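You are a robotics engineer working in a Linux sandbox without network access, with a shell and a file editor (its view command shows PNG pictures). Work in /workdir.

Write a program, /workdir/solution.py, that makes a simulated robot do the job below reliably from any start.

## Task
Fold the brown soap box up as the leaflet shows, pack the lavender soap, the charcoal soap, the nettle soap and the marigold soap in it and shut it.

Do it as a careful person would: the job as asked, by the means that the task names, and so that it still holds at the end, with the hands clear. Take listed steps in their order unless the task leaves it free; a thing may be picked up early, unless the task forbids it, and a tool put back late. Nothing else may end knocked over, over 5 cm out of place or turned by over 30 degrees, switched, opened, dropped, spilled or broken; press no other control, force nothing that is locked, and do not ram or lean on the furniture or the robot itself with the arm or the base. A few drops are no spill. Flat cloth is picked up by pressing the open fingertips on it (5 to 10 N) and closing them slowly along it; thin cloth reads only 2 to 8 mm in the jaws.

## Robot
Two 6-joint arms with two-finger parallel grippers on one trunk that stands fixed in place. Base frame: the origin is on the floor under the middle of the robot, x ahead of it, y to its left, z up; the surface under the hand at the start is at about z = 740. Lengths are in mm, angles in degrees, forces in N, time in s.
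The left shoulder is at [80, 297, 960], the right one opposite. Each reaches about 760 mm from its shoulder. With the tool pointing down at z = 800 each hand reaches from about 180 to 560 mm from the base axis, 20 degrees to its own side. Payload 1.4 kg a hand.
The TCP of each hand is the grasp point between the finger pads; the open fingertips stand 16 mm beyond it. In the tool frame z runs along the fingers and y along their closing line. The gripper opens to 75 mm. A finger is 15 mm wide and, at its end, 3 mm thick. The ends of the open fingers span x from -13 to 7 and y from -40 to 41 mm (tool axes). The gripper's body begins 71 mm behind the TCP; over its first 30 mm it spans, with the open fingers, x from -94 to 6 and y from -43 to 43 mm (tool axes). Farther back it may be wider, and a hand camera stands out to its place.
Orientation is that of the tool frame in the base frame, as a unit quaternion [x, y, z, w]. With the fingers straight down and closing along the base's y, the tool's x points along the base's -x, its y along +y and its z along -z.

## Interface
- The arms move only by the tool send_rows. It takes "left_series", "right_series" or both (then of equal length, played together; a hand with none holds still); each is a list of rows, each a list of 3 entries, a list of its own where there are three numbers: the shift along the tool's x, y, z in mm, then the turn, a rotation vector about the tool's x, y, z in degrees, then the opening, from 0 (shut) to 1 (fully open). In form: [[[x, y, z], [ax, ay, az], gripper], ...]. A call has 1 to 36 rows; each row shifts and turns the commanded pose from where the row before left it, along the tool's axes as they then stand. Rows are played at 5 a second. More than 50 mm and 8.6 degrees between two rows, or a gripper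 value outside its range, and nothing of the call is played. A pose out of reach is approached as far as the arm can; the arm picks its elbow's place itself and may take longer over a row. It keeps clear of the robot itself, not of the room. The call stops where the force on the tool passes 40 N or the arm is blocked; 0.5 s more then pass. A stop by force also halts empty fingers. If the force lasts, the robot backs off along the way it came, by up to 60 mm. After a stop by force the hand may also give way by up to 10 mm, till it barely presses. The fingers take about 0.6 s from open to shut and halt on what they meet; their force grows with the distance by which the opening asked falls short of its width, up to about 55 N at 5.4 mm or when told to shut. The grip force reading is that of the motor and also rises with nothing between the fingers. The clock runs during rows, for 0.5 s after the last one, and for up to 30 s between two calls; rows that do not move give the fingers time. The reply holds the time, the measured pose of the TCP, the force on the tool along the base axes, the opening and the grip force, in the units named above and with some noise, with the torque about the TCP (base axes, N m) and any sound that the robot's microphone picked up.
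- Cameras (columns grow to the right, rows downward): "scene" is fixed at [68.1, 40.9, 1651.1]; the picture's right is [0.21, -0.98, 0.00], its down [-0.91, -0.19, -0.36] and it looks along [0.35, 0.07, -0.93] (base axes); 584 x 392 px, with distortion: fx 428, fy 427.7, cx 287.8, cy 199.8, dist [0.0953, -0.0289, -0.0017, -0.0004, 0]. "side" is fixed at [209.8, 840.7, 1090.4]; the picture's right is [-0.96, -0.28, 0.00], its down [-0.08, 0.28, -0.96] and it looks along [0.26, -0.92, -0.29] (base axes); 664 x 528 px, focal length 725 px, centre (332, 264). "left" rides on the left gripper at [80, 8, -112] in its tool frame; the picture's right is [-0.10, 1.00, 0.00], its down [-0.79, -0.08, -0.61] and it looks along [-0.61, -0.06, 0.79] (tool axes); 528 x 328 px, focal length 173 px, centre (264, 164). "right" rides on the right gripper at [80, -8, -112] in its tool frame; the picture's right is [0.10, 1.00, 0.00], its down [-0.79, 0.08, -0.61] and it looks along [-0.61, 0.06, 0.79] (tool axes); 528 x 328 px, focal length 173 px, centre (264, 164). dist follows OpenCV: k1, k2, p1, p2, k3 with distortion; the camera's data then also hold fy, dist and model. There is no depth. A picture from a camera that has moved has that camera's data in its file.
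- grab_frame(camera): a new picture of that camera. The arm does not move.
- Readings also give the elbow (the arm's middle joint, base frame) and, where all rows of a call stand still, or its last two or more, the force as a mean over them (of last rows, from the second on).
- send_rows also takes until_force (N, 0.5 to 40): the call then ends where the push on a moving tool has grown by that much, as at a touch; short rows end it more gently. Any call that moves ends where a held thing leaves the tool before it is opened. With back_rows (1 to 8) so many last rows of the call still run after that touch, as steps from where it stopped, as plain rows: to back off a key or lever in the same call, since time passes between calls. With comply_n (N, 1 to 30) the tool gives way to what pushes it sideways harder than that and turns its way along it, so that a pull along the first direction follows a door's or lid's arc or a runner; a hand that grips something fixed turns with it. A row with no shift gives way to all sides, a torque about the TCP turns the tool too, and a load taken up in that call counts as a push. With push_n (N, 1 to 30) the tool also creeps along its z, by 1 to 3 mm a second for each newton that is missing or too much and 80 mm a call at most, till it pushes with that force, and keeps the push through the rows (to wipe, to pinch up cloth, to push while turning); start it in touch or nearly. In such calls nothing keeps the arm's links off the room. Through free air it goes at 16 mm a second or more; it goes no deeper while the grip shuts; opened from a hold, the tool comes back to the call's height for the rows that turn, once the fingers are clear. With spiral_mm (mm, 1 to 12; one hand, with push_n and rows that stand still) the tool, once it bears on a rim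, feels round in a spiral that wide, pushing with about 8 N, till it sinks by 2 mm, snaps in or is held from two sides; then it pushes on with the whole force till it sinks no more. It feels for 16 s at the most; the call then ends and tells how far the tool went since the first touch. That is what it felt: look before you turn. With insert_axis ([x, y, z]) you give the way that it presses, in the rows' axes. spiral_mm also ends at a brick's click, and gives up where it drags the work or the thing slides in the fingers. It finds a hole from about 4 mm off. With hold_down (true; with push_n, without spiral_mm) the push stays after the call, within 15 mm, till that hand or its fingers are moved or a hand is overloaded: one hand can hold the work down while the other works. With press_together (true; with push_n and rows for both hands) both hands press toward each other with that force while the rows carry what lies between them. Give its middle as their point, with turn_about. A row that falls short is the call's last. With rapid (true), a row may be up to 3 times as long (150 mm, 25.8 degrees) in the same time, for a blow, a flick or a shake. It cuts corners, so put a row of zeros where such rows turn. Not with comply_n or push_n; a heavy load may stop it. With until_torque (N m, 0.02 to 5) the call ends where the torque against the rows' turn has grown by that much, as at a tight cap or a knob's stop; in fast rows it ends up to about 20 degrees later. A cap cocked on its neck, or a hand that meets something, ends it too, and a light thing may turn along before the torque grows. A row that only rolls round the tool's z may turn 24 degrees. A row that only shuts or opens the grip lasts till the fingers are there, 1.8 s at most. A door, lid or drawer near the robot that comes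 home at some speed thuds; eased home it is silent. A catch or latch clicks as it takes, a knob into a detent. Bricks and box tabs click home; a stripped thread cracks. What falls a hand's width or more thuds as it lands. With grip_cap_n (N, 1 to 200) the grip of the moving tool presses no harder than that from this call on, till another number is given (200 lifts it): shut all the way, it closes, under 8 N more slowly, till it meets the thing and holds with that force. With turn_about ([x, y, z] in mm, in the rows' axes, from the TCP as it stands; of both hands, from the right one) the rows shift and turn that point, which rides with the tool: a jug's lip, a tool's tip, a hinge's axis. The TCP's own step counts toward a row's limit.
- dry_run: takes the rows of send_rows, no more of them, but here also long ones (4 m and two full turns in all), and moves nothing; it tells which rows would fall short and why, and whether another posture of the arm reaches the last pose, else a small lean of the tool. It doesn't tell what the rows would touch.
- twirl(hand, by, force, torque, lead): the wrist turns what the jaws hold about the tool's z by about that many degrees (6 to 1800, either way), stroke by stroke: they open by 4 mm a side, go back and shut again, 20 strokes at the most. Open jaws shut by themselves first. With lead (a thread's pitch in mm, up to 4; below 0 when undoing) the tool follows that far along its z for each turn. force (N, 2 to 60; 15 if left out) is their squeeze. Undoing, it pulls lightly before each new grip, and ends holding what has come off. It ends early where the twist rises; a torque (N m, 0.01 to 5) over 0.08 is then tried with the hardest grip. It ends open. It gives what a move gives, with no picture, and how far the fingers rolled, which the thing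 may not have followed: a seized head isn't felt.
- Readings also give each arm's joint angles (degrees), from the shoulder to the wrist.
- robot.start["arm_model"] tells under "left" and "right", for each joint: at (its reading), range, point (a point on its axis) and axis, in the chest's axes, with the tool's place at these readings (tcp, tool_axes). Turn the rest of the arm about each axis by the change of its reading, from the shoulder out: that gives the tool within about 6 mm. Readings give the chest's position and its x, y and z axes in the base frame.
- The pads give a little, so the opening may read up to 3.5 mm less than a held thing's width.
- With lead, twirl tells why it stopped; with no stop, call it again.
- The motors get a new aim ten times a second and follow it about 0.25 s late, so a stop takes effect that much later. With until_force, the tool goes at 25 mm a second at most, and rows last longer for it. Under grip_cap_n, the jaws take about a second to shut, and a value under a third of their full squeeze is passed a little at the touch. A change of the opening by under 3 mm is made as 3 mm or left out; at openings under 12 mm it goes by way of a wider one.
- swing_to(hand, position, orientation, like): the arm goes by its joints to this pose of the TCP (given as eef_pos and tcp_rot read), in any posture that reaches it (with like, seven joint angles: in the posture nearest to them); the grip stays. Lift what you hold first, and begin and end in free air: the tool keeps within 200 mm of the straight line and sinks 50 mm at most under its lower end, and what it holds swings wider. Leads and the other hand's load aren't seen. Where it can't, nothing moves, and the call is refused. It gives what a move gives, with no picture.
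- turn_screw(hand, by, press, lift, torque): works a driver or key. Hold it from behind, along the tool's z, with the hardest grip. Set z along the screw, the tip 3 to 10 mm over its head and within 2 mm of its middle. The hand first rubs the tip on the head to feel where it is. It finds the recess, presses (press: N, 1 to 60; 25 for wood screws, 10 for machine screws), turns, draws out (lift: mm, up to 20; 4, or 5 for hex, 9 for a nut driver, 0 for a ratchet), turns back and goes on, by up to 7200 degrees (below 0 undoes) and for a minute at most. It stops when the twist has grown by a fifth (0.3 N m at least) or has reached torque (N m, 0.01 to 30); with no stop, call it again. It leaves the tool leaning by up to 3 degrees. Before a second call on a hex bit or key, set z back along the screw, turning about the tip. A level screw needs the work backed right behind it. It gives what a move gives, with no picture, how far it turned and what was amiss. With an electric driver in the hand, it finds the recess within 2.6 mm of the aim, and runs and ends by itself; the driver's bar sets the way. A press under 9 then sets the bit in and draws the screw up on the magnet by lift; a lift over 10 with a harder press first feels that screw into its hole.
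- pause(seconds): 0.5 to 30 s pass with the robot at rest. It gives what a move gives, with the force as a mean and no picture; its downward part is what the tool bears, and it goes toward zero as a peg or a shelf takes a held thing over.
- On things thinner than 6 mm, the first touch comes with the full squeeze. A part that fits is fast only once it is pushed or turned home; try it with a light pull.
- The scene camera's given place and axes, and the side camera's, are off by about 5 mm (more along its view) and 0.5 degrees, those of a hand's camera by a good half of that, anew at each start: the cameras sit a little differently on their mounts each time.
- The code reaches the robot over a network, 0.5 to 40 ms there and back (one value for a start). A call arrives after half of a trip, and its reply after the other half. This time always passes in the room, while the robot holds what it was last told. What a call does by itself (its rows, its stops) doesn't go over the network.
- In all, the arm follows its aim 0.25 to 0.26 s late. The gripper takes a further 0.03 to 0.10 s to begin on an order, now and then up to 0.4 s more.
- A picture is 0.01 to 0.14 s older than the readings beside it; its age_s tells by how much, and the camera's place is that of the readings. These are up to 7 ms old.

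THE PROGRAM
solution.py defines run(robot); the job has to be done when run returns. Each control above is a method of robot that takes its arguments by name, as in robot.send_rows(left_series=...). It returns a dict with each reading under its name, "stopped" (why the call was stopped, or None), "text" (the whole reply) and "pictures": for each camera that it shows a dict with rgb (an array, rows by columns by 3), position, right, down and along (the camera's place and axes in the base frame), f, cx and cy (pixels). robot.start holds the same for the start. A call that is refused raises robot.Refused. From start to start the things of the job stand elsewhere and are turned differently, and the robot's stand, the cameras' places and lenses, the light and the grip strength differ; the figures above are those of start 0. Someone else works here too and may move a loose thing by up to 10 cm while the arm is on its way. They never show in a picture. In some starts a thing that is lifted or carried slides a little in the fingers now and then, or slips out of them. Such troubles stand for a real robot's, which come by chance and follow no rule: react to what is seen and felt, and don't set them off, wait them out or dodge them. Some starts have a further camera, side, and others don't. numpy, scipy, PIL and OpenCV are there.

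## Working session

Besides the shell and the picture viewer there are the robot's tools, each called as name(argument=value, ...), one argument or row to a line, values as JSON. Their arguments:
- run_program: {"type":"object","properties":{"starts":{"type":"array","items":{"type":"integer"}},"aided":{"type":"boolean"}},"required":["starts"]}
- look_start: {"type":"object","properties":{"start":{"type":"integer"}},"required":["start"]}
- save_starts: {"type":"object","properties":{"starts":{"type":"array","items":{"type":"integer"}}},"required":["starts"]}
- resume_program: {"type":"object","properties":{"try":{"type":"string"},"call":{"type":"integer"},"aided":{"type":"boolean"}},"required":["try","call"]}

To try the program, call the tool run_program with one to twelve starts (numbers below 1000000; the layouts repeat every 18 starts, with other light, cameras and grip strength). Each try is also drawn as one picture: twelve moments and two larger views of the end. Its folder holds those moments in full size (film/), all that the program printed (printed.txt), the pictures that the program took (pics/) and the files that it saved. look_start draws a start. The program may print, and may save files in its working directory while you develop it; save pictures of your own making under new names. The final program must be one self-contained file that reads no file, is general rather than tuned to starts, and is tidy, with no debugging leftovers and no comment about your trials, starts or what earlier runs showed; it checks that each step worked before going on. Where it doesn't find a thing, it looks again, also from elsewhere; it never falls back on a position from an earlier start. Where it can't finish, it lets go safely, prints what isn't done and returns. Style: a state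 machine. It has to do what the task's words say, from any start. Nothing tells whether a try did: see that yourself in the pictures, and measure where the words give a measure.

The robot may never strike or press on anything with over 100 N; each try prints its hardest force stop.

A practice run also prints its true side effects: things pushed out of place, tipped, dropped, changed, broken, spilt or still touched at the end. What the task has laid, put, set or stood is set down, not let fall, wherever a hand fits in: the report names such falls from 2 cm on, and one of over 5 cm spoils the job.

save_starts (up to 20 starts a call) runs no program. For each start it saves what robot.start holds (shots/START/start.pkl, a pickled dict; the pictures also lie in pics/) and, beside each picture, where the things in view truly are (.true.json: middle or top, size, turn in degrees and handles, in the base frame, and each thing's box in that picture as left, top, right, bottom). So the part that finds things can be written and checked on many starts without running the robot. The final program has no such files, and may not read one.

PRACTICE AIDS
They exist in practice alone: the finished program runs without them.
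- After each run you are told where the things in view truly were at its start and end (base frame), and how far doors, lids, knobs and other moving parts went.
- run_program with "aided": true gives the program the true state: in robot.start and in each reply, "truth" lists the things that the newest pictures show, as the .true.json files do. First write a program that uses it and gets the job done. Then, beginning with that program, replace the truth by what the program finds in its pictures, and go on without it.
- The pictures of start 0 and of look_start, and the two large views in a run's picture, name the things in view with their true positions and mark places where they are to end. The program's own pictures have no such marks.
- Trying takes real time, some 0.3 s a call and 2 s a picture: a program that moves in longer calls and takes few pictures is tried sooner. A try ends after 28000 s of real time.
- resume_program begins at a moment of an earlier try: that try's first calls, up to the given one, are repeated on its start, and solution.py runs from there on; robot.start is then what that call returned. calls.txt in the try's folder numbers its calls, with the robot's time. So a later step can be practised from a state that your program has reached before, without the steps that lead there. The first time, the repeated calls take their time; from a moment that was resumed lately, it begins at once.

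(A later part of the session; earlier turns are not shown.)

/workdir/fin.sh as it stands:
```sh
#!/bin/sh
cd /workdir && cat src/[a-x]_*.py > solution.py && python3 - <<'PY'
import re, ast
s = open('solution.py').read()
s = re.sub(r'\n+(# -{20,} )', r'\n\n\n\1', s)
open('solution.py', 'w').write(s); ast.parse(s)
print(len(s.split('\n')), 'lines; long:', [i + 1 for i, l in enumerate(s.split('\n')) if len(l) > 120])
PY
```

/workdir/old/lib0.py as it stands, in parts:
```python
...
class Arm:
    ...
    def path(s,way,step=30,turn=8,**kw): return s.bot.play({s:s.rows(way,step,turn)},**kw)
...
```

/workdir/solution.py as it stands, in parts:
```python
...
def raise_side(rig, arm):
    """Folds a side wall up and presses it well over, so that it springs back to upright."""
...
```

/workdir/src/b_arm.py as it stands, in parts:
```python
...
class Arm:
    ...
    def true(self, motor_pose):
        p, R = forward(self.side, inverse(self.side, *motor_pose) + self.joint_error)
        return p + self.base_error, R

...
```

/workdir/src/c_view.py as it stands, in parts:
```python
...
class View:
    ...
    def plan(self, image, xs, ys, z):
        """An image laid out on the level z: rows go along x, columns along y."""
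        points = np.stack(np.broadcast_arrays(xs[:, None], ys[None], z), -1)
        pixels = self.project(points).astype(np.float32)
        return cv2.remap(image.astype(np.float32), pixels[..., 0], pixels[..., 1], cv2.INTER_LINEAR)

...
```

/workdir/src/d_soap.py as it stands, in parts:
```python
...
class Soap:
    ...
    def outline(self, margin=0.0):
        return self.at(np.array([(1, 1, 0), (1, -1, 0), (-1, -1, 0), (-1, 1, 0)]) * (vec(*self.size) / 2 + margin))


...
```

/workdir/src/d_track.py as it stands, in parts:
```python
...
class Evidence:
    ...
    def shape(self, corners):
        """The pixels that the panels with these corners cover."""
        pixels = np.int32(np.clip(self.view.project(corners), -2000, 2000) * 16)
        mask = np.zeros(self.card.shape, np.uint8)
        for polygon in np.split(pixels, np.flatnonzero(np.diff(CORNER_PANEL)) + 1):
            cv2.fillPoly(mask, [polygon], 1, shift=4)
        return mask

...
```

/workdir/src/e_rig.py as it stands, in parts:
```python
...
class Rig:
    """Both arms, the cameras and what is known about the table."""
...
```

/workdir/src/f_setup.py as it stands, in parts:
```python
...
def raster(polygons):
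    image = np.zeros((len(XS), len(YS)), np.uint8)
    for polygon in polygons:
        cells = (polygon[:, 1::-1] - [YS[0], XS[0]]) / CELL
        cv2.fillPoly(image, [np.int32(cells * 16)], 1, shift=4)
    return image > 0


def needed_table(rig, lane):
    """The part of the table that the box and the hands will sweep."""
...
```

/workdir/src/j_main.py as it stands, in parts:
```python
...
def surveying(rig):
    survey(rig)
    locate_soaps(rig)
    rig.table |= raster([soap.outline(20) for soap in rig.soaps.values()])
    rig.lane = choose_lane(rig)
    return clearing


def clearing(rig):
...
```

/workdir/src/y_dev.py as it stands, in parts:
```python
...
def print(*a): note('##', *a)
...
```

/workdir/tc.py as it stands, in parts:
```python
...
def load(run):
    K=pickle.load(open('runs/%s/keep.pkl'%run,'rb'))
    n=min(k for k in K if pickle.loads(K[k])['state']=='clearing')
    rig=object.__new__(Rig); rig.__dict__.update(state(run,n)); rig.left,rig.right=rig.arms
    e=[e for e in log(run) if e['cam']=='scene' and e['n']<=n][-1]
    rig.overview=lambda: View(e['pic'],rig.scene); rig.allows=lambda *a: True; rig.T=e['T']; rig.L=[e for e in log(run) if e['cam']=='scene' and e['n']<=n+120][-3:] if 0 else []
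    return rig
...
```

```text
 806 s: packing
 837 s: packing
 871 s: packing
 871 s: folding flap
 915 s: folding flap
 915 s: folding wings
 961 s: folding wings
1007 s: folding wings
1007 s: lowering lid
1039 s: lowering lid
1039 s: tucking
1066 s: tucking
1115 s: tucking
The box is folded, packed and shut.

start 117: the program ran to its end; ended at 1035 s after 687 calls; force stops 0; side effects: none; picture: runs/100_start117/film.png
truly, at the start (base frame, mm): brown soap box middle [374.0, 34.0, 741.0], turned -86.0 degrees; lavender soap middle [606.0, 240.0, 752.0], turned -57.0 degrees; brown soap box inside top [376.0, 34.0, 743.0], turned -86.0 degrees; charcoal soap middle [328.0, 259.0, 752.0], turned 31.0 degrees; nettle soap middle [360.0, -174.0, 752.0], turned 147.0 degrees; marigold soap middle [561.0, -206.0, 752.0], turned 85.0 degrees; brown soap box left side middle [366.0, 145.0, 741.0], turned to 0.0 degrees (shut 90.0, open 0.0); brown soap box left front ear middle [271.0, 138.0, 741.0], turned to 0.0 degrees (shut 90.0, open 0.0); brown soap box left back ear middle [459.0, 151.0, 741.0], turned to 0.0 degrees (shut 90.0, open 0.0); brown soap box right front ear middle [287.0, -84.0, 741.0], turned to 0.0 degrees (shut 90.0, open 0.0); brown soap box wall top middle [258.0, 26.0, 741.0], turned to -0.0 degrees (shut 90.0, open 0.0); brown soap box inner wall middle [235.0, 24.0, 741.0], turned to -0.0 degrees (shut 90.0, open 0.0); brown soap box front wall middle [280.0, 27.0, 741.0], turned to -0.0 degrees (shut 90.0, open 0.0); brown soap box right side middle [382.0, -77.0, 741.0], turned to 0.0 degrees (shut 90.0, open 0.0); brown soap box left lid wing middle [551.0, 149.0, 741.0], turned to 0.0 degrees (shut 90.0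, open 0.0); brown soap box back wall middle [467.0, 41.0, 741.0], turned to -0.0 degrees (shut 90.0, open 0.0)
truly, at the end (base frame, mm): brown soap box middle [358.0, 5.0, 741.0], turned -92.0 degrees; lavender soap middle [390.0, 45.0, 755.0], turned -90.0 degrees; brown soap box inside top [359.0, 4.0, 743.0], turned -92.0 degrees; charcoal soap middle [334.0, 46.0, 755.0], turned -92.0 degrees; nettle soap middle [388.0, -37.0, 755.0], turned -91.0 degrees; marigold soap middle [327.0, -36.0, 755.0], turned -91.0 degrees; gift crate middle [408.0, 450.0, 756.0], turned -90.0 degrees; brown soap box left side middle [361.0, 96.0, 761.0], turned to 89.2 degrees (shut 90.0, open 0.0); brown soap box left lid wing middle [364.0, 92.0, 764.0], turned to 87.0 degrees (shut 90.0, open 0.0); brown soap box left front ear middle [289.0, 75.0, 761.0], turned to 89.5 degrees (shut 90.0, open 0.0); brown soap box right side middle [355.0, -87.0, 761.0], turned to 89.2 degrees (shut 90.0, open 0.0); brown soap box right lid wing middle [358.0, -83.0, 764.0], turned to 87.0 degrees (shut 90.0, open 0.0); brown soap box right front ear middle [284.0, -61.0, 761.0], turned to 89.5 degrees (shut 90.0, open 0.0); brown soap box left back ear middle [431.0, 72.0, 761.0], turned to 89.5 degrees (shut 90.0, open 0.0); brown soap box right back ear middle [425.0, -67.0, 761.0], turned to 91.3 degrees (shut 90.0, open 0.0); brown soap box wall top middle [287.0, 7.0, 781.0], turned to 86.9 degrees (shut 90.0, open 0.0)
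truly, parts that move: brown soap box left side turns from 90 (shut) to 0 (open) degrees: 0 at the start, 0 to 160.9 on the way, 89.2 at the end; brown soap box left front ear turns from 90 (shut) to 0 (open) degrees: 0 at the start, -78.2 to 161.5 on the way, 89.5 at the end; brown soap box left back ear turns from 90 (shut) to 0 (open) degrees: 0 at the start, -78.1 to 172 on the way, 89.5 at the end; brown soap box right front ear turns from 90 (shut) to 0 (open) degrees: 0 at the start, -43.2 to 161.9 on the way, 89.5 at the end; brown soap box wall top turns from 90 (shut) to 0 (open) degrees: -0 at the start, -0.7 to 98.5 on the way, 86.9 at the end; brown soap box inner wall turns from 90 (shut) to 0 (open) degrees: -0 at the start, -1.2 to 113.7 on the way, 92.1 at the end; brown soap box front wall turns from 90 (shut) to 0 (open) degrees: -0 at the start, -0 to 91.3 on the way, 89.2 at the end; brown soap box right side turns from 90 (shut) to 0 (open) degrees: 0 at the start, 0 to 151.3 on the way, 89.2 at the end
   0 s: surveying
  39 s: clearing
  67 s: clearing
  74 s: turning
  74 s: raising sides
 129 s: raising sides
 182 s: raising sides
 182 s: folding back ears
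 201 s: folding back ears
 241 s: folding back ears
 282 s: folding back ears
 282 s: easing back
 312 s: easing back
 331 s: easing back
 360 s: easing back
 392 s: easing back
 392 s: folding front ears
 413 s: folding front ears
 445 s: folding front ears
 478 s: folding front ears
 478 s: raising front
 512 s: raising front
 586 s: rolling front
 636 s: rolling front
 636 s: seating front
 661 s: packing
 678 s: packing
 711 s: packing
 740 s: packing
 771 s: packing
 808 s: packing
 808 s: folding flap
 852 s: folding flap
 852 s: folding wings
 900 s: folding wings
 943 s: folding wings
 943 s: lowering lid
 975 s: lowering lid
 975 s: tucking
1026 s: tucking
The box is folded, packed and shut.

start 118: the program ran to its end; ended at 1009 s after 662 calls; force stops 0; side effects: none; picture: runs/100_start118/film.png
truly, at the start (base frame, mm): brown soap box middle [312.0, -22.0, 741.0], turned -102.0 degrees; lavender soap middle [292.0, 223.0, 752.0], turned 30.0 degrees; brown soap box inside top [314.0, -23.0, 743.0], turned -102.0 degrees; charcoal soap middle [417.0, 204.0, 752.0], turned -22.0 degrees; nettle soap middle [445.0, -217.0, 752.0], turned -42.0 degrees; marigold soap middle [310.0, -324.0, 752.0], turned 60.0 degrees; brown soap box left side middle [336.0, 86.0, 741.0], turned to 0.0 degrees (shut 90.0, open 0.0); brown soap box left front ear middle [243.0, 106.0, 741.0], turned to 0.0 degrees (shut 90.0, open 0.0); brown soap box left back ear middle [427.0, 66.0, 741.0], turned to 0.0 degrees (shut 90.0, open 0.0); brown soap box front wall middle [221.0, -2.0, 741.0], turned to -0.0 degrees (shut 90.0, open 0.0); brown soap box wall top middle [198.0, 2.0, 741.0], turned to 0.0 degrees (shut 90.0, open 0.0); brown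 soap box right side middle [289.0, -131.0, 741.0], turned to 0.0 degrees (shut 90.0, open 0.0); brown soap box inner wall middle [176.0, 7.0, 741.0], turned to 0.0 degrees (shut 90.0, open 0.0); brown soap box back wall middle [404.0, -42.0, 741.0], turned to -0.0 degrees (shut 90.0, open 0.0); brown soap box right back ear middle [380.0, -150.0, 741.0], turned to 0.0 degrees (shut 90.0, open 0.0); brown soap box right front ear middle [196.0, -111.0, 741.0], turned to 0.0 degrees (shut 90.0, open 0.0)
truly, at the end (base frame, mm): brown soap box middle [349.0, 1.0, 741.0], turned -90.0 degrees; lavender soap middle [388.0, 42.0, 755.0], turned -90.0 degrees; brown soap box inside top [351.0, 1.0, 743.0], turned -90.0 degrees; charcoal soap middle [324.0, 41.0, 755.0], turned -89.0 degrees; nettle soap middle [384.0, -43.0, 755.0], turned 90.0 degrees; marigold soap middle [326.0, -45.0, 755.0], turned 90.0 degrees; gift crate middle [308.0, 400.0, 756.0], turned -90.0 degrees; brown soap box left side middle [348.0, 92.0, 761.0], turned to 90.3 degrees (shut 90.0, open 0.0); brown soap box left lid wing middle [353.0, 88.0, 765.0], turned to 87.2 degrees (shut 90.0, open 0.0); brown soap box right side middle [350.0, -91.0, 761.0], turned to 89.9 degrees (shut 90.0, open 0.0); brown soap box right lid wing middle [355.0, -87.0, 765.0], turned to 87.1 degrees (shut 90.0, open 0.0); brown soap box right front ear middle [279.0, -67.0, 761.0], turned to 89.5 degrees (shut 90.0, open 0.0); brown soap box left front ear middle [278.0, 67.0, 761.0], turned to 89.5 degrees (shut 90.0, open 0.0); brown soap box left back ear middle [420.0, 70.0, 761.0], turned to 89.3 degrees (shut 90.0, open 0.0); brown soap box right back ear middle [421.0, -68.0, 761.0], turned to 89.3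 degrees (shut 90.0, open 0.0); brown soap box wall top middle [278.0, 0.0, 781.0], turned to 86.7 degrees (shut 90.0, open 0.0)
truly, parts that move: brown soap box left side turns from 90 (shut) to 0 (open) degrees: 0 at the start, -0.1 to 160.8 on the way, 90.3 at the end; brown soap box left front ear turns from 90 (shut) to 0 (open) degrees: 0 at the start, -78.1 to 159.5 on the way, 89.5 at the end; brown soap box left back ear turns from 90 (shut) to 0 (open) degrees: 0 at the start, -78.1 to 172 on the way, 89.3 at the end; brown soap box front wall turns from 90 (shut) to 0 (open) degrees: -0 at the start, -11.3 to 91.4 on the way, 89.2 at the end; brown soap box wall top turns from 90 (shut) to 0 (open) degrees: 0 at the start, 0 to 99 on the way, 86.7 at the end; brown soap box right side turns from 90 (shut) to 0 (open) degrees: 0 at the start, -0.1 to 155.9 on the way, 89.9 at the end; brown soap box inner wall turns from 90 (shut) to 0 (open) degrees: 0 at the start, -1.1 to 118.3 on the way, 92.3 at the end; brown soap box back wall turns from 90 (shut) to 0 (open) degrees: -0 at the start, -0.1 to 85.5 on the way, 85.5 at the end
   0 s: surveying
  39 s: clearing
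  52 s: turning
  71 s: turning
  71 s: raising sides
 125 s: raising sides
 179 s: raising sides
 179 s: folding back ears
 220 s: folding back ears
 261 s: folding back ears
 261 s: easing back
 290 s: easing back
 310 s: easing back
 338 s: easing back
 370 s: easing back
 370 s: folding front ears
 392 s: folding front ears
 425 s: folding front ears
 459 s: folding front ears
 459 s: raising front
 534 s: rolling front
 584 s: rolling front
 584 s: seating front
 610 s: packing
 629 s: packing
 661 s: packing
 692 s: packing
 725 s: packing
 754 s: packing
 754 s: folding flap
 796 s: folding flap
 796 s: folding wings
 841 s: folding wings
 887 s: folding wings
 887 s: lowering lid
 918 s: lowering lid
 918 s: tucking
 946 s: tucking
 999 s: tucking
The box is folded, packed and shut.

start 119: the program ran to its end; ended at 1180 s after 788 calls; force stops 0; side effects: none; picture: runs/100_start119/film.png
truly, at the start (base frame, mm): brown soap box middle [378.0, -70.0, 741.0], turned -77.0 degrees; lavender soap middle [262.0, 114.0, 752.0], turned 147.0 degrees; brown soap box inside top [380.0, -70.0, 743.0], turned -77.0 degrees; charcoal soap middle [362.0, 155.0, 752.0], turned -5.0 degrees; nettle soap middle [229.0, -262.0, 752.0], turned -96.0 degrees; marigold soap middle [381.0, -272.0, 752.0], turned -113.0 degrees; brown soap box left front ear middle [260.0, 16.0, 741.0], turned to 0.0 degrees (shut 90.0, open 0.0); brown soap box left side middle [353.0, 38.0, 741.0], turned to 0.0 degrees (shut 90.0, open 0.0); brown soap box right front ear middle [312.0, -200.0, 741.0], turned to 0.0 degrees (shut 90.0, open 0.0); brown soap box right side middle [404.0, -178.0, 741.0], turned to 0.0 degrees (shut 90.0, open 0.0); brown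 soap box front wall middle [287.0, -92.0, 741.0], turned to -0.0 degrees (shut 90.0, open 0.0); brown soap box wall top middle [265.0, -97.0, 741.0], turned to 0.0 degrees (shut 90.0, open 0.0); brown soap box left back ear middle [443.0, 59.0, 741.0], turned to 0.0 degrees (shut 90.0, open 0.0); brown soap box inner wall middle [243.0, -103.0, 741.0], turned to 0.0 degrees (shut 90.0, open 0.0); brown soap box back wall middle [470.0, -48.0, 741.0], turned to -0.0 degrees (shut 90.0, open 0.0); brown soap box right back ear middle [495.0, -156.0, 741.0], turned to 0.0 degrees (shut 90.0, open 0.0)
truly, at the end (base frame, mm): brown soap box middle [355.0, -49.0, 741.0], turned -89.0 degrees; lavender soap middle [389.0, -6.0, 755.0], turned 91.0 degrees; brown soap box inside top [356.0, -49.0, 743.0], turned -89.0 degrees; charcoal soap middle [330.0, -6.0, 755.0], turned -90.0 degrees; nettle soap middle [390.0, -92.0, 755.0], turned -89.0 degrees; marigold soap middle [331.0, -93.0, 755.0], turned -90.0 degrees; gift crate middle [358.0, 350.0, 756.0], turned -90.0 degrees; brown soap box right side middle [356.0, -140.0, 761.0], turned to 89.6 degrees (shut 90.0, open 0.0); brown soap box right lid wing middle [360.0, -136.0, 764.0], turned to 87.1 degrees (shut 90.0, open 0.0); brown soap box right front ear middle [284.0, -117.0, 761.0], turned to 89.5 degrees (shut 90.0, open 0.0); brown soap box right back ear middle [426.0, -117.0, 761.0], turned to 89.4 degrees (shut 90.0, open 0.0); brown soap box wall top middle [284.0, -49.0, 781.0], turned to 86.8 degrees (shut 90.0, open 0.0); brown soap box lid middle [361.0, -49.0, 779.0], turned to 93.4 degrees (shut 90.0, open 0.0); brown soap box inner wall middle [287.0, -49.0, 762.0], turned to 92.1 degrees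 (shut 90.0, open 0.0); brown soap box lid flap middle [291.0, -49.0, 761.0], turned to 86.4 degrees (shut 90.0, open 0.0); brown soap box front wall middle [280.0, -49.0, 761.0], turned to 89.2 degrees (shut 90.0, open 0.0)
truly, parts that move: brown soap box left front ear turns from 90 (shut) to 0 (open) degrees: 0 at the start, -55.6 to 159.2 on the way, 89.5 at the end; brown soap box left side turns from 90 (shut) to 0 (open) degrees: 0 at the start, -0.1 to 155 on the way, 89.9 at the end; brown soap box right front ear turns from 90 (shut) to 0 (open) degrees: 0 at the start, -18.5 to 159.8 on the way, 89.5 at the end; brown soap box right side turns from 90 (shut) to 0 (open) degrees: 0 at the start, -0.1 to 143.1 on the way, 89.6 at the end; brown soap box front wall turns from 90 (shut) to 0 (open) degrees: -0 at the start, -0 to 91.5 on the way, 89.2 at the end; brown soap box wall top turns from 90 (shut) to 0 (open) degrees: 0 at the start, 0 to 98.3 on the way, 86.8 at the end; brown soap box left back ear turns from 90 (shut) to 0 (open) degrees: 0 at the start, -55.5 to 172 on the way, 89.4 at the end; brown soap box inner wall turns from 90 (shut) to 0 (open) degrees: 0 at the start, -0.9 to 120.1 on the way, 92.1 at the end
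   0 s: surveying
  40 s: clearing
  68 s: clearing
  76 s: turning
  97 s: turning
  97 s: raising sides
 151 s: raising sides
 209 s: raising sides
 209 s: folding back ears
 231 s: folding back ears
 273 s: folding back ears
 317 s: folding back ears
 317 s: easing back
 349 s: easing back
 368 s: easing back
 400 s: easing back
 432 s: easing back
 432 s: folding front ears
 454 s: folding front ears
 487 s: folding front ears
 521 s: folding front ears
 521 s: raising front
 597 s: rolling front
Trouble: the inner wall does not go down
 641 s: rolling front
 691 s: rolling front
 691 s: seating front
 719 s: packing
 736 s: packing
 768 s: packing
 799 s: packing
Trouble: stopped in row 3 (right hand): the held thing left the tool; the commanded pose is now the measured one
 824 s: packing
 855 s: packing
 887 s: packing
 919 s: packing
 919 s: folding flap
 960 s: folding flap
 960 s: folding wings
1010 s: folding wings
1056 s: folding wings
1056 s: lowering lid
1089 s: lowering lid
1089 s: tucking
1116 s: tucking
1169 s: tucking
The box is folded, packed and shut.
```

```bash
cd /workdir && cp -r src old/src_100
ls runs/100_start111/pics | head -60 | tr '\n' ' '; sed -n 44,125p runs/100_start111/calls.txt | cut -c1-150
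```

```text
000_left.json 000_left.png 000_right.json 000_right.png 000_scene.json 000_scene.png 000_side.json 000_side.png 002_scene.json 002_scene.png 005_left.json 005_left.png 009_left.json 009_left.png 012_left.json 012_left.png 016_left.json 016_left.png 019_left.json 019_left.png 022_left.json 022_left.png 023_scene.json 023_scene.png 028_right.json 028_right.png 031_right.json 031_right.png 035_right.json 035_right.png 038_right.json 038_right.png 042_right.json 042_right.png 045_right.json 045_right.png 046_scene.json 046_scene.png 048_scene.json 048_scene.png 049_scene.json 049_scene.png 053_left.json 053_left.png 071_scene.json 071_scene.png 075_left.json 075_left.png 102_scene.json 102_scene.png 106_left.json 106_left.png 135_scene.json 135_scene.png 139_left.json 139_left.png 170_scene.json 170_scene.png 174_left.json 174_left.png 44 43.0 s grab_frame
45 43.9 s dry_run
46 45.4 s send_rows
47 46.4 s pause
48 46.4 s grab_frame
49 47.7 s send_rows
50 48.5 s send_rows
51 49.4 s send_rows
52 50.1 s send_rows
53 52.2 s send_rows
54 53.3 s send_rows
55 55.5 s send_rows
56 56.2 s send_rows
57 57.1 s send_rows
58 58.0 s send_rows
59 59.0 s send_rows
60 60.1 s send_rows
61 62.0 s send_rows
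62 63.5 s send_rows
63 63.5 s grab_frame
64 64.3 s dry_run
65 66.7 s send_rows
66 67.7 s pause
67 67.7 s grab_frame
68 69.1 s send_rows
69 69.8 s send_rows
70 70.7 s send_rows
71 71.4 s send_rows
72 72.2 s send_rows
73 73.2 s send_rows
74 75.3 s send_rows
75 76.4 s send_rows
76 78.9 s send_rows
77 79.7 s send_rows
78 80.6 s send_rows
79 81.5 s send_rows
80 82.4 s send_rows
81 83.8 s send_rows
82 86.3 s send_rows
83 87.2 s send_rows
84 88.1 s send_rows
85 89.1 s send_rows
86 90.4 s send_rows
87 92.3 s send_rows
88 94.7 s send_rows
89 94.7 s grab_frame
90 95.4 s dry_run
91 97.8 s send_rows
92 98.8 s pause
93 98.8 s grab_frame
94 100.1 s send_rows
95 100.9 s send_rows
96 101.6 s send_rows
97 102.5 s send_rows
98 103.2 s send_rows
99 105.5 s send_rows
100 106.7 s send_rows
101 109.2 s send_rows
102 109.9 s send_rows
103 110.8 s send_rows
104 111.8 s send_rows
105 112.7 s send_rows
106 114.0 s send_rows
107 116.5 s send_rows
108 117.3 s send_rows
109 118.0 s send_rows
110 118.7 s send_rows
111 119.6 s send_rows
112 120.5 s send_rows
113 121.5 s send_rows
114 122.8 s send_rows
115 124.7 s send_rows
116 127.0 s send_rows
117 127.0 s grab_frame
118 127.9 s dry_run
119 130.2 s send_rows
120 131.2 s pause
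121 131.2 s grab_frame
122 132.5 s send_rows
123 133.2 s send_rows
124 134.0 s send_rows
125 134.8 s send_rows
```

View /workdir/runs/100_start111/film.png

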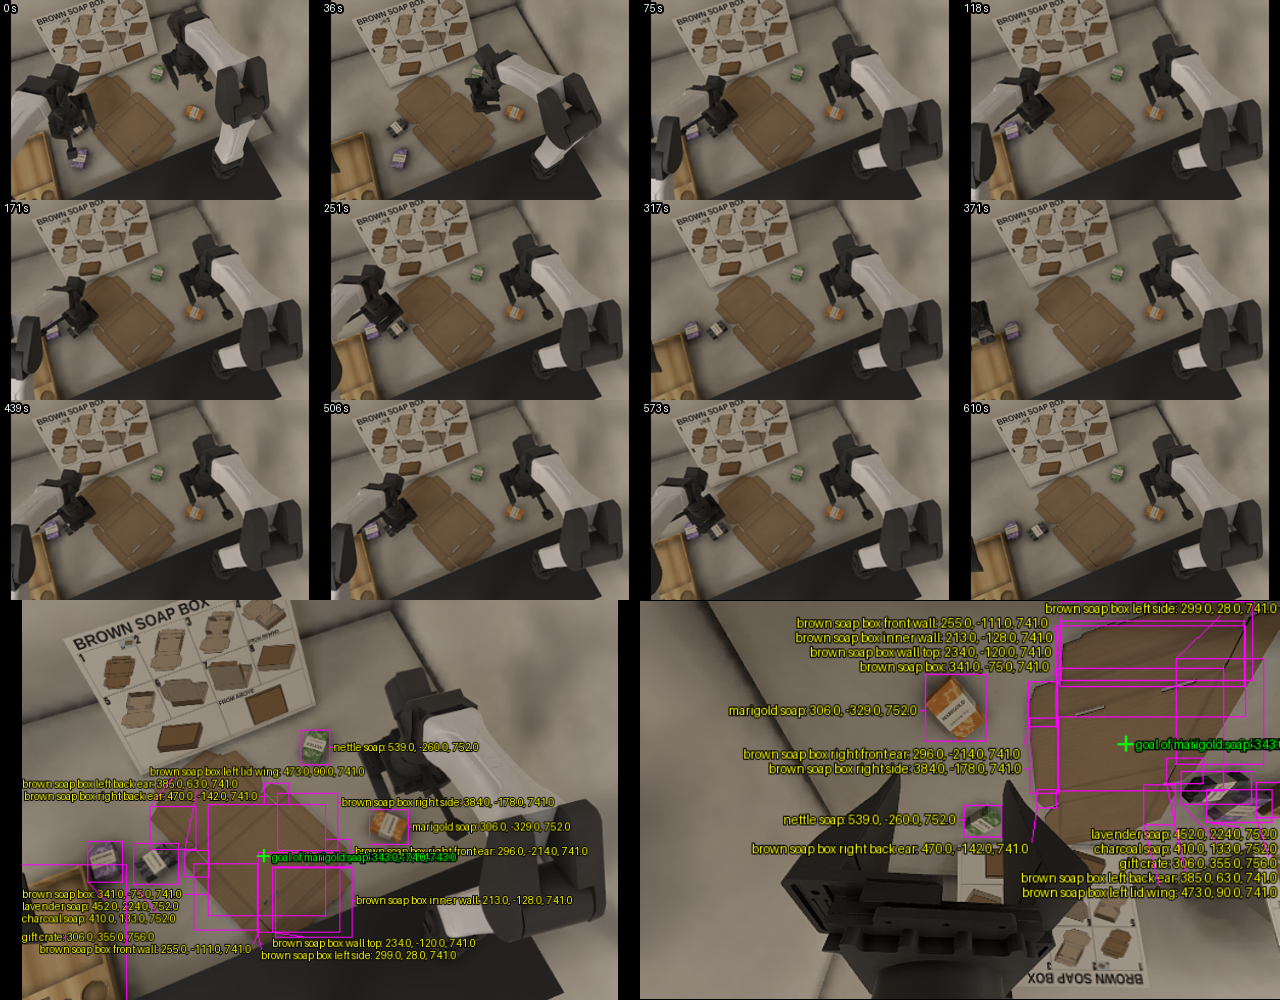

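```bash
cd /workdir && export OMP_NUM_THREADS=1 && cat runs/100_start111/pics/053_left.json | head -c 900; echo; cat > replay.py <<'EOF'
"""Offline replay of the survey from the saved pictures of a run of the final program."""
import json, glob, os, numpy as np, cv2, importlib.util
def load_solution(path='/workdir/solution.py'):
    spec = importlib.util.spec_from_file_location('S', path); S = importlib.util.module_from_spec(spec); spec.loader.exec_module(S); return S
def pic(path):
    d = json.load(open(path[:-4] + '.json')); d['rgb'] = cv2.imread(path)[..., ::-1].copy(); return d
def pics(run):
    return [(int(os.path.basename(p).split('_')[0]), os.path.basename(p).split('_')[1][:-4], p) for p in sorted(glob.glob('/workdir/runs/%s/pics/*.png' % run), key=lambda p: (int(os.path.basename(p).split('_')[0]), p))]
EOF
ls shots | tr '\n' ' '; ls runs/100_start111/pics/*.png | xargs -n1 basename | tr '\n' ' ' | cut -c1-700
```

```text
{"position": [239.3, 199.3, 955.2], "right": [0.5683, 0.8227, -0.0126], "down": [0.6707, -0.4544, 0.5863], "along": [0.4766, -0.3416, -0.81], "f": 173.0, "cx": 264.0, "cy": 164.0, "age_s": 0.043}
0 1 10 11 12 13 14 15 16 17 2 3 4 5 6 7 8 9 000_left.png 000_right.png 000_scene.png 000_side.png 002_scene.png 005_left.png 009_left.png 012_left.png 016_left.png 019_left.png 022_left.png 023_scene.png 028_right.png 031_right.png 035_right.png 038_right.png 042_right.png 045_right.png 046_scene.png 048_scene.png 049_scene.png 053_left.png 071_scene.png 075_left.png 102_scene.png 106_left.png 135_scene.png 139_left.png 170_scene.png 174_left.png 198_scene.png 202_left.png 226_scene.png 230_left.png 253_scene.png 257_left.png 282_scene.png 286_left.png 312_scene.png 316_left.png 345_scene.png 349_left.png 373_scene.png 377_left.png 401_scene.png 405_left.png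 431_scene.png 435_left.png 458_scene.png 462_left.png 488_scene.png 492_left.
```

save_starts(
  starts=[111,113],
)

```text
shots/111: start.pkl, pics/000_scene.true.json, pics/000_right.true.json, pics/000_left.true.json, pics/000_side.true.json
shots/113: start.pkl, pics/000_scene.true.json, pics/000_right.true.json, pics/000_left.true.json, pics/000_side.true.json
```

```bash
cd /workdir && export OMP_NUM_THREADS=1 && cat >> replay.py <<'EOF'
import pickle
class Fake:
    class Refused(Exception): pass
    def __init__(s, run, start):
        s.start = pickle.load(open('/workdir/shots/%d/start.pkl' % start, 'rb')); s.queue = [p for p in pics(run) if p[0] > 0]
    def grab_frame(s, camera):
        n, cam, path = s.queue.pop(0); assert cam == camera, (n, cam, camera); s.n = n; return {'pictures': {camera: pic(path)}}
    def dry_run(s, **k): return {'text': 'every row is in reach'}
def surveyed(S, run, start):
    rig = S.Rig(Fake(run, start))
    rig.swing = lambda ways: None; rig.rest = lambda *a: None
    S.surveying(rig); return rig
def draw(S, rig, extra=()):
    im = np.zeros((len(S.XS), len(S.YS), 3), np.uint8); im[rig.table] = 150; im[S.needed_table(rig, rig.lane)] //= 2
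    im[S.raster([rig.box.outline()])] = (40, 90, 140)
    for s in rig.soaps.values(): im[S.raster([s.outline()])] = (0, 255, 0)
    for s in extra: im[S.raster([s.outline()])] = (0, 0, 255)
    return cv2.resize(im[::-1, ::-1], None, fx=4, fy=4, interpolation=0)
EOF
python3 - <<'EOF'
from replay import *
S = load_solution(); rig = surveyed(S, '100_start111', 111)
print(rig.box.pose, rig.edge, rig.room, rig.lane, {k:(round(v.x),round(v.y),round(v.heading)) for k,v in rig.soaps.items()})
ims=[]
def cs(rig, soap, plan):
    print(soap.name, plan[0].name, plan[1].x, plan[1].y, plan[2:]); ims.append(draw(S, rig, [plan[1]])); rig.robot.queue.pop(0)
S.carry_soap = cs
for i in range(3): S.clearing(rig)
sc = cv2.imread('runs/100_start111/pics/102_scene.png')
top = np.hstack([ims[1], cv2.resize(sc, (int(sc.shape[1]*560/sc.shape[0]), 560))]); cv2.imwrite('v/a.png', top)
EOF
```

```text
[341.93241726 -72.71943257  22.30898194] 180.0 (148.0, np.float64(627.2888241056562)) 0.0 {'lavender': (304, 156, -29), 'charcoal': (426, 136, -69), 'nettle': (540, -260, -41), 'marigold': (306, -328, 44)}
lavender left 450.0 230.0 (0, 0, 0)
charcoal left 450.0 305.0 (0, 0, 0)
charcoal left 450.0 305.0 (0, 0, 0)
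```

View /workdir/v/a.png

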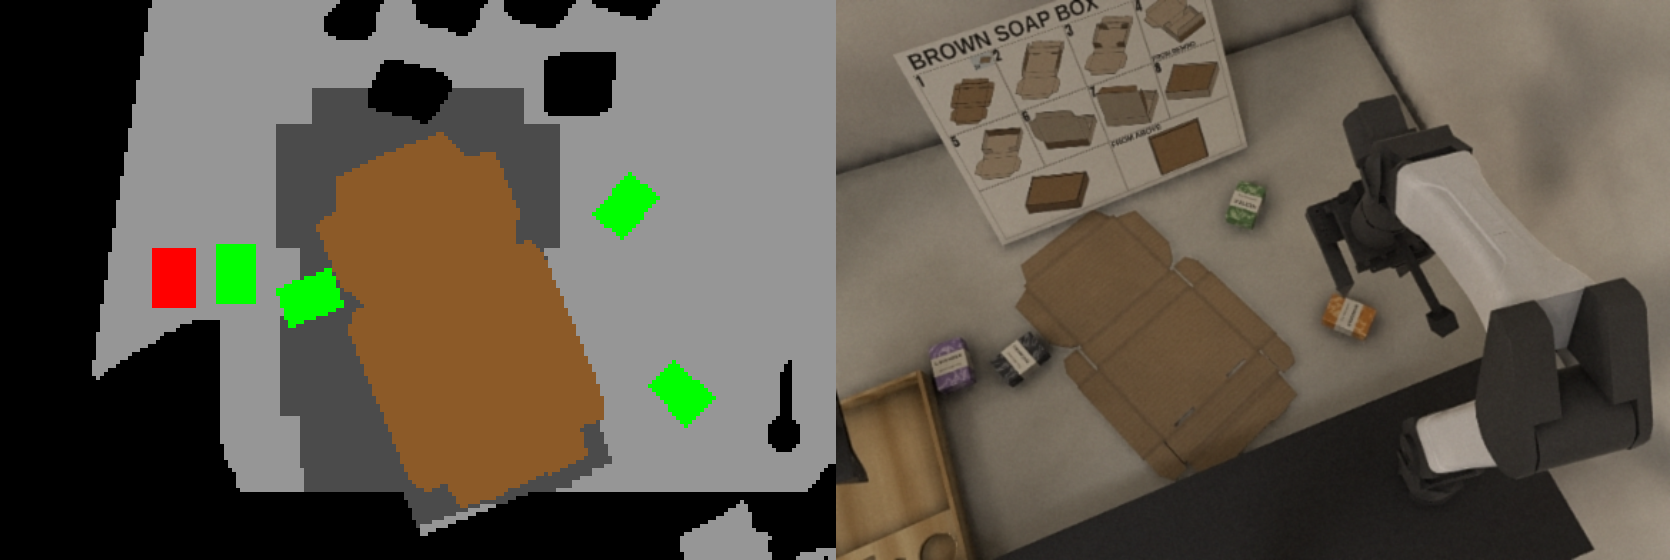

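```bash
cd /workdir && export OMP_NUM_THREADS=1 && ls runs/100_start111/film; python3 - <<'EOF'
import cv2, glob, numpy as np, json
f = sorted(glob.glob('/workdir/runs/100_start111/film/*'))
a = cv2.imread([x for x in f if '371' in x][0]); b = cv2.imread('/workdir/runs/100_start111/pics/000_side.png'); c = cv2.imread('/workdir/runs/100_start111/pics/075_left.png'); d = cv2.imread('/workdir/runs/100_start111/pics/000_left.png')
r = lambda im, h: cv2.resize(im, (int(im.shape[1]*h/im.shape[0]), h))
top = np.hstack([r(a, 480), r(b, 480)]); bot = np.hstack([r(c, 400), r(d, 400)]); W = max(top.shape[1], bot.shape[1])
pad = lambda im: np.pad(im, ((0,0),(0,W-im.shape[1]),(0,0)))
cv2.imwrite('/workdir/v/a.png', np.vstack([pad(top), pad(bot)]))
for c in ('scene','side'):
  for t in json.load(open('/workdir/shots/111/pics/000_%s.true.json' % c)):
    if 'box' not in t['name'] and 'soap' not in t['name']: print(t)
EOF
```

```text
00_0s.png
01_36s.png
02_75s.png
03_118s.png
04_171s.png
05_251s.png
06_317s.png
07_371s.png
08_439s.png
09_506s.png
10_573s.png
11_610s.pngTraceback (most recent call last):
  File "<stdin>", line 10, in <module>
TypeError: string indices must be integers, not 'str'
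```

View /workdir/v/a.png

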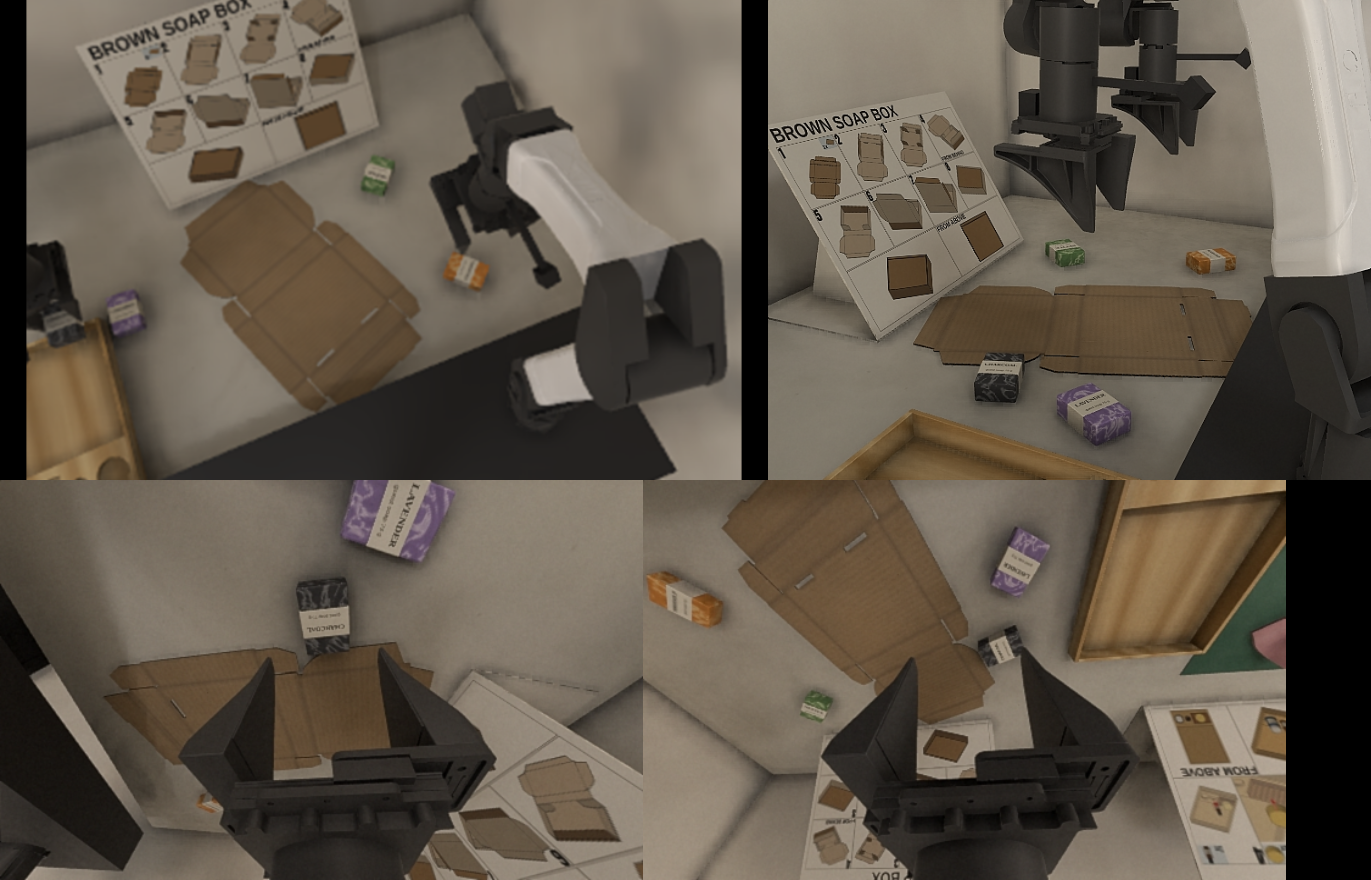

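```bash
cd /workdir && export OMP_NUM_THREADS=1 && python3 - <<'EOF'
from replay import *
P = pics('100_start113'); print([(n,c) for n,c,_ in P if n>900][:70])
r = lambda im, h: cv2.resize(im, (int(im.shape[1]*h/im.shape[0]), h))
sel = P[-19:]
print([(n,c) for n,c,_ in sel])
ims = [cv2.imread('/workdir/runs/100_start111/pics/023_scene.png')] + [cv2.imread(p) for n,c,p in sel if c=='left'][:4] + [cv2.imread(p) for n,c,p in sel if c=='scene'][:1]
ims = [cv2.resize(i, (584,380)) for i in ims]
cv2.imwrite('v/a.png', np.vstack([np.hstack(ims[:3]), np.hstack(ims[3:6])]))
EOF
```

```text
[(902, 'right'), (903, 'scene'), (911, 'left'), (912, 'right'), (914, 'scene'), (915, 'scene'), (916, 'left'), (917, 'scene'), (919, 'right'), (920, 'scene'), (924, 'left'), (925, 'scene'), (929, 'right'), (930, 'scene'), (934, 'left'), (935, 'scene'), (939, 'right'), (940, 'scene'), (944, 'left'), (945, 'scene'), (949, 'right'), (950, 'scene'), (958, 'left'), (959, 'right'), (961, 'scene'), (962, 'scene'), (963, 'left'), (964, 'scene'), (966, 'right'), (967, 'scene'), (971, 'left'), (972, 'scene'), (976, 'right'), (977, 'scene'), (981, 'left'), (982, 'scene'), (986, 'right'), (987, 'scene'), (991, 'left'), (992, 'scene'), (996, 'right'), (997, 'scene'), (1005, 'left'), (1006, 'right'), (1008, 'scene'), (1009, 'scene'), (1010, 'left'), (1011, 'scene'), (1013, 'right'), (1014, 'scene'), (1018, 'left'), (1019, 'scene'), (1023, 'right'), (1024, 'scene'), (1028, 'left'), (1029, 'scene'), (1033, 'right'), (1034, 'scene'), (1038, 'left'), (1039, 'scene'), (1043, 'right'), (1044, 'scene'), (1052, 'left'), (1053, 'right'), (1055, 'scene'), (1056, 'scene'), (1057, 'left'), (1058, 'scene'), (1060, 'right'), (1061, 'scene')]
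[(1480, 'left'), (1481, 'scene'), (1483, 'right'), (1484, 'scene'), (1488, 'left'), (1489, 'scene'), (1493, 'right'), (1494, 'scene'), (1498, 'left'), (1499, 'scene'), (1503, 'right'), (1504, 'scene'), (1508, 'left'), (1509, 'scene'), (1513, 'right'), (1514, 'scene'), (1522, 'left'), (1523, 'right'), (1525, 'scene')]
```

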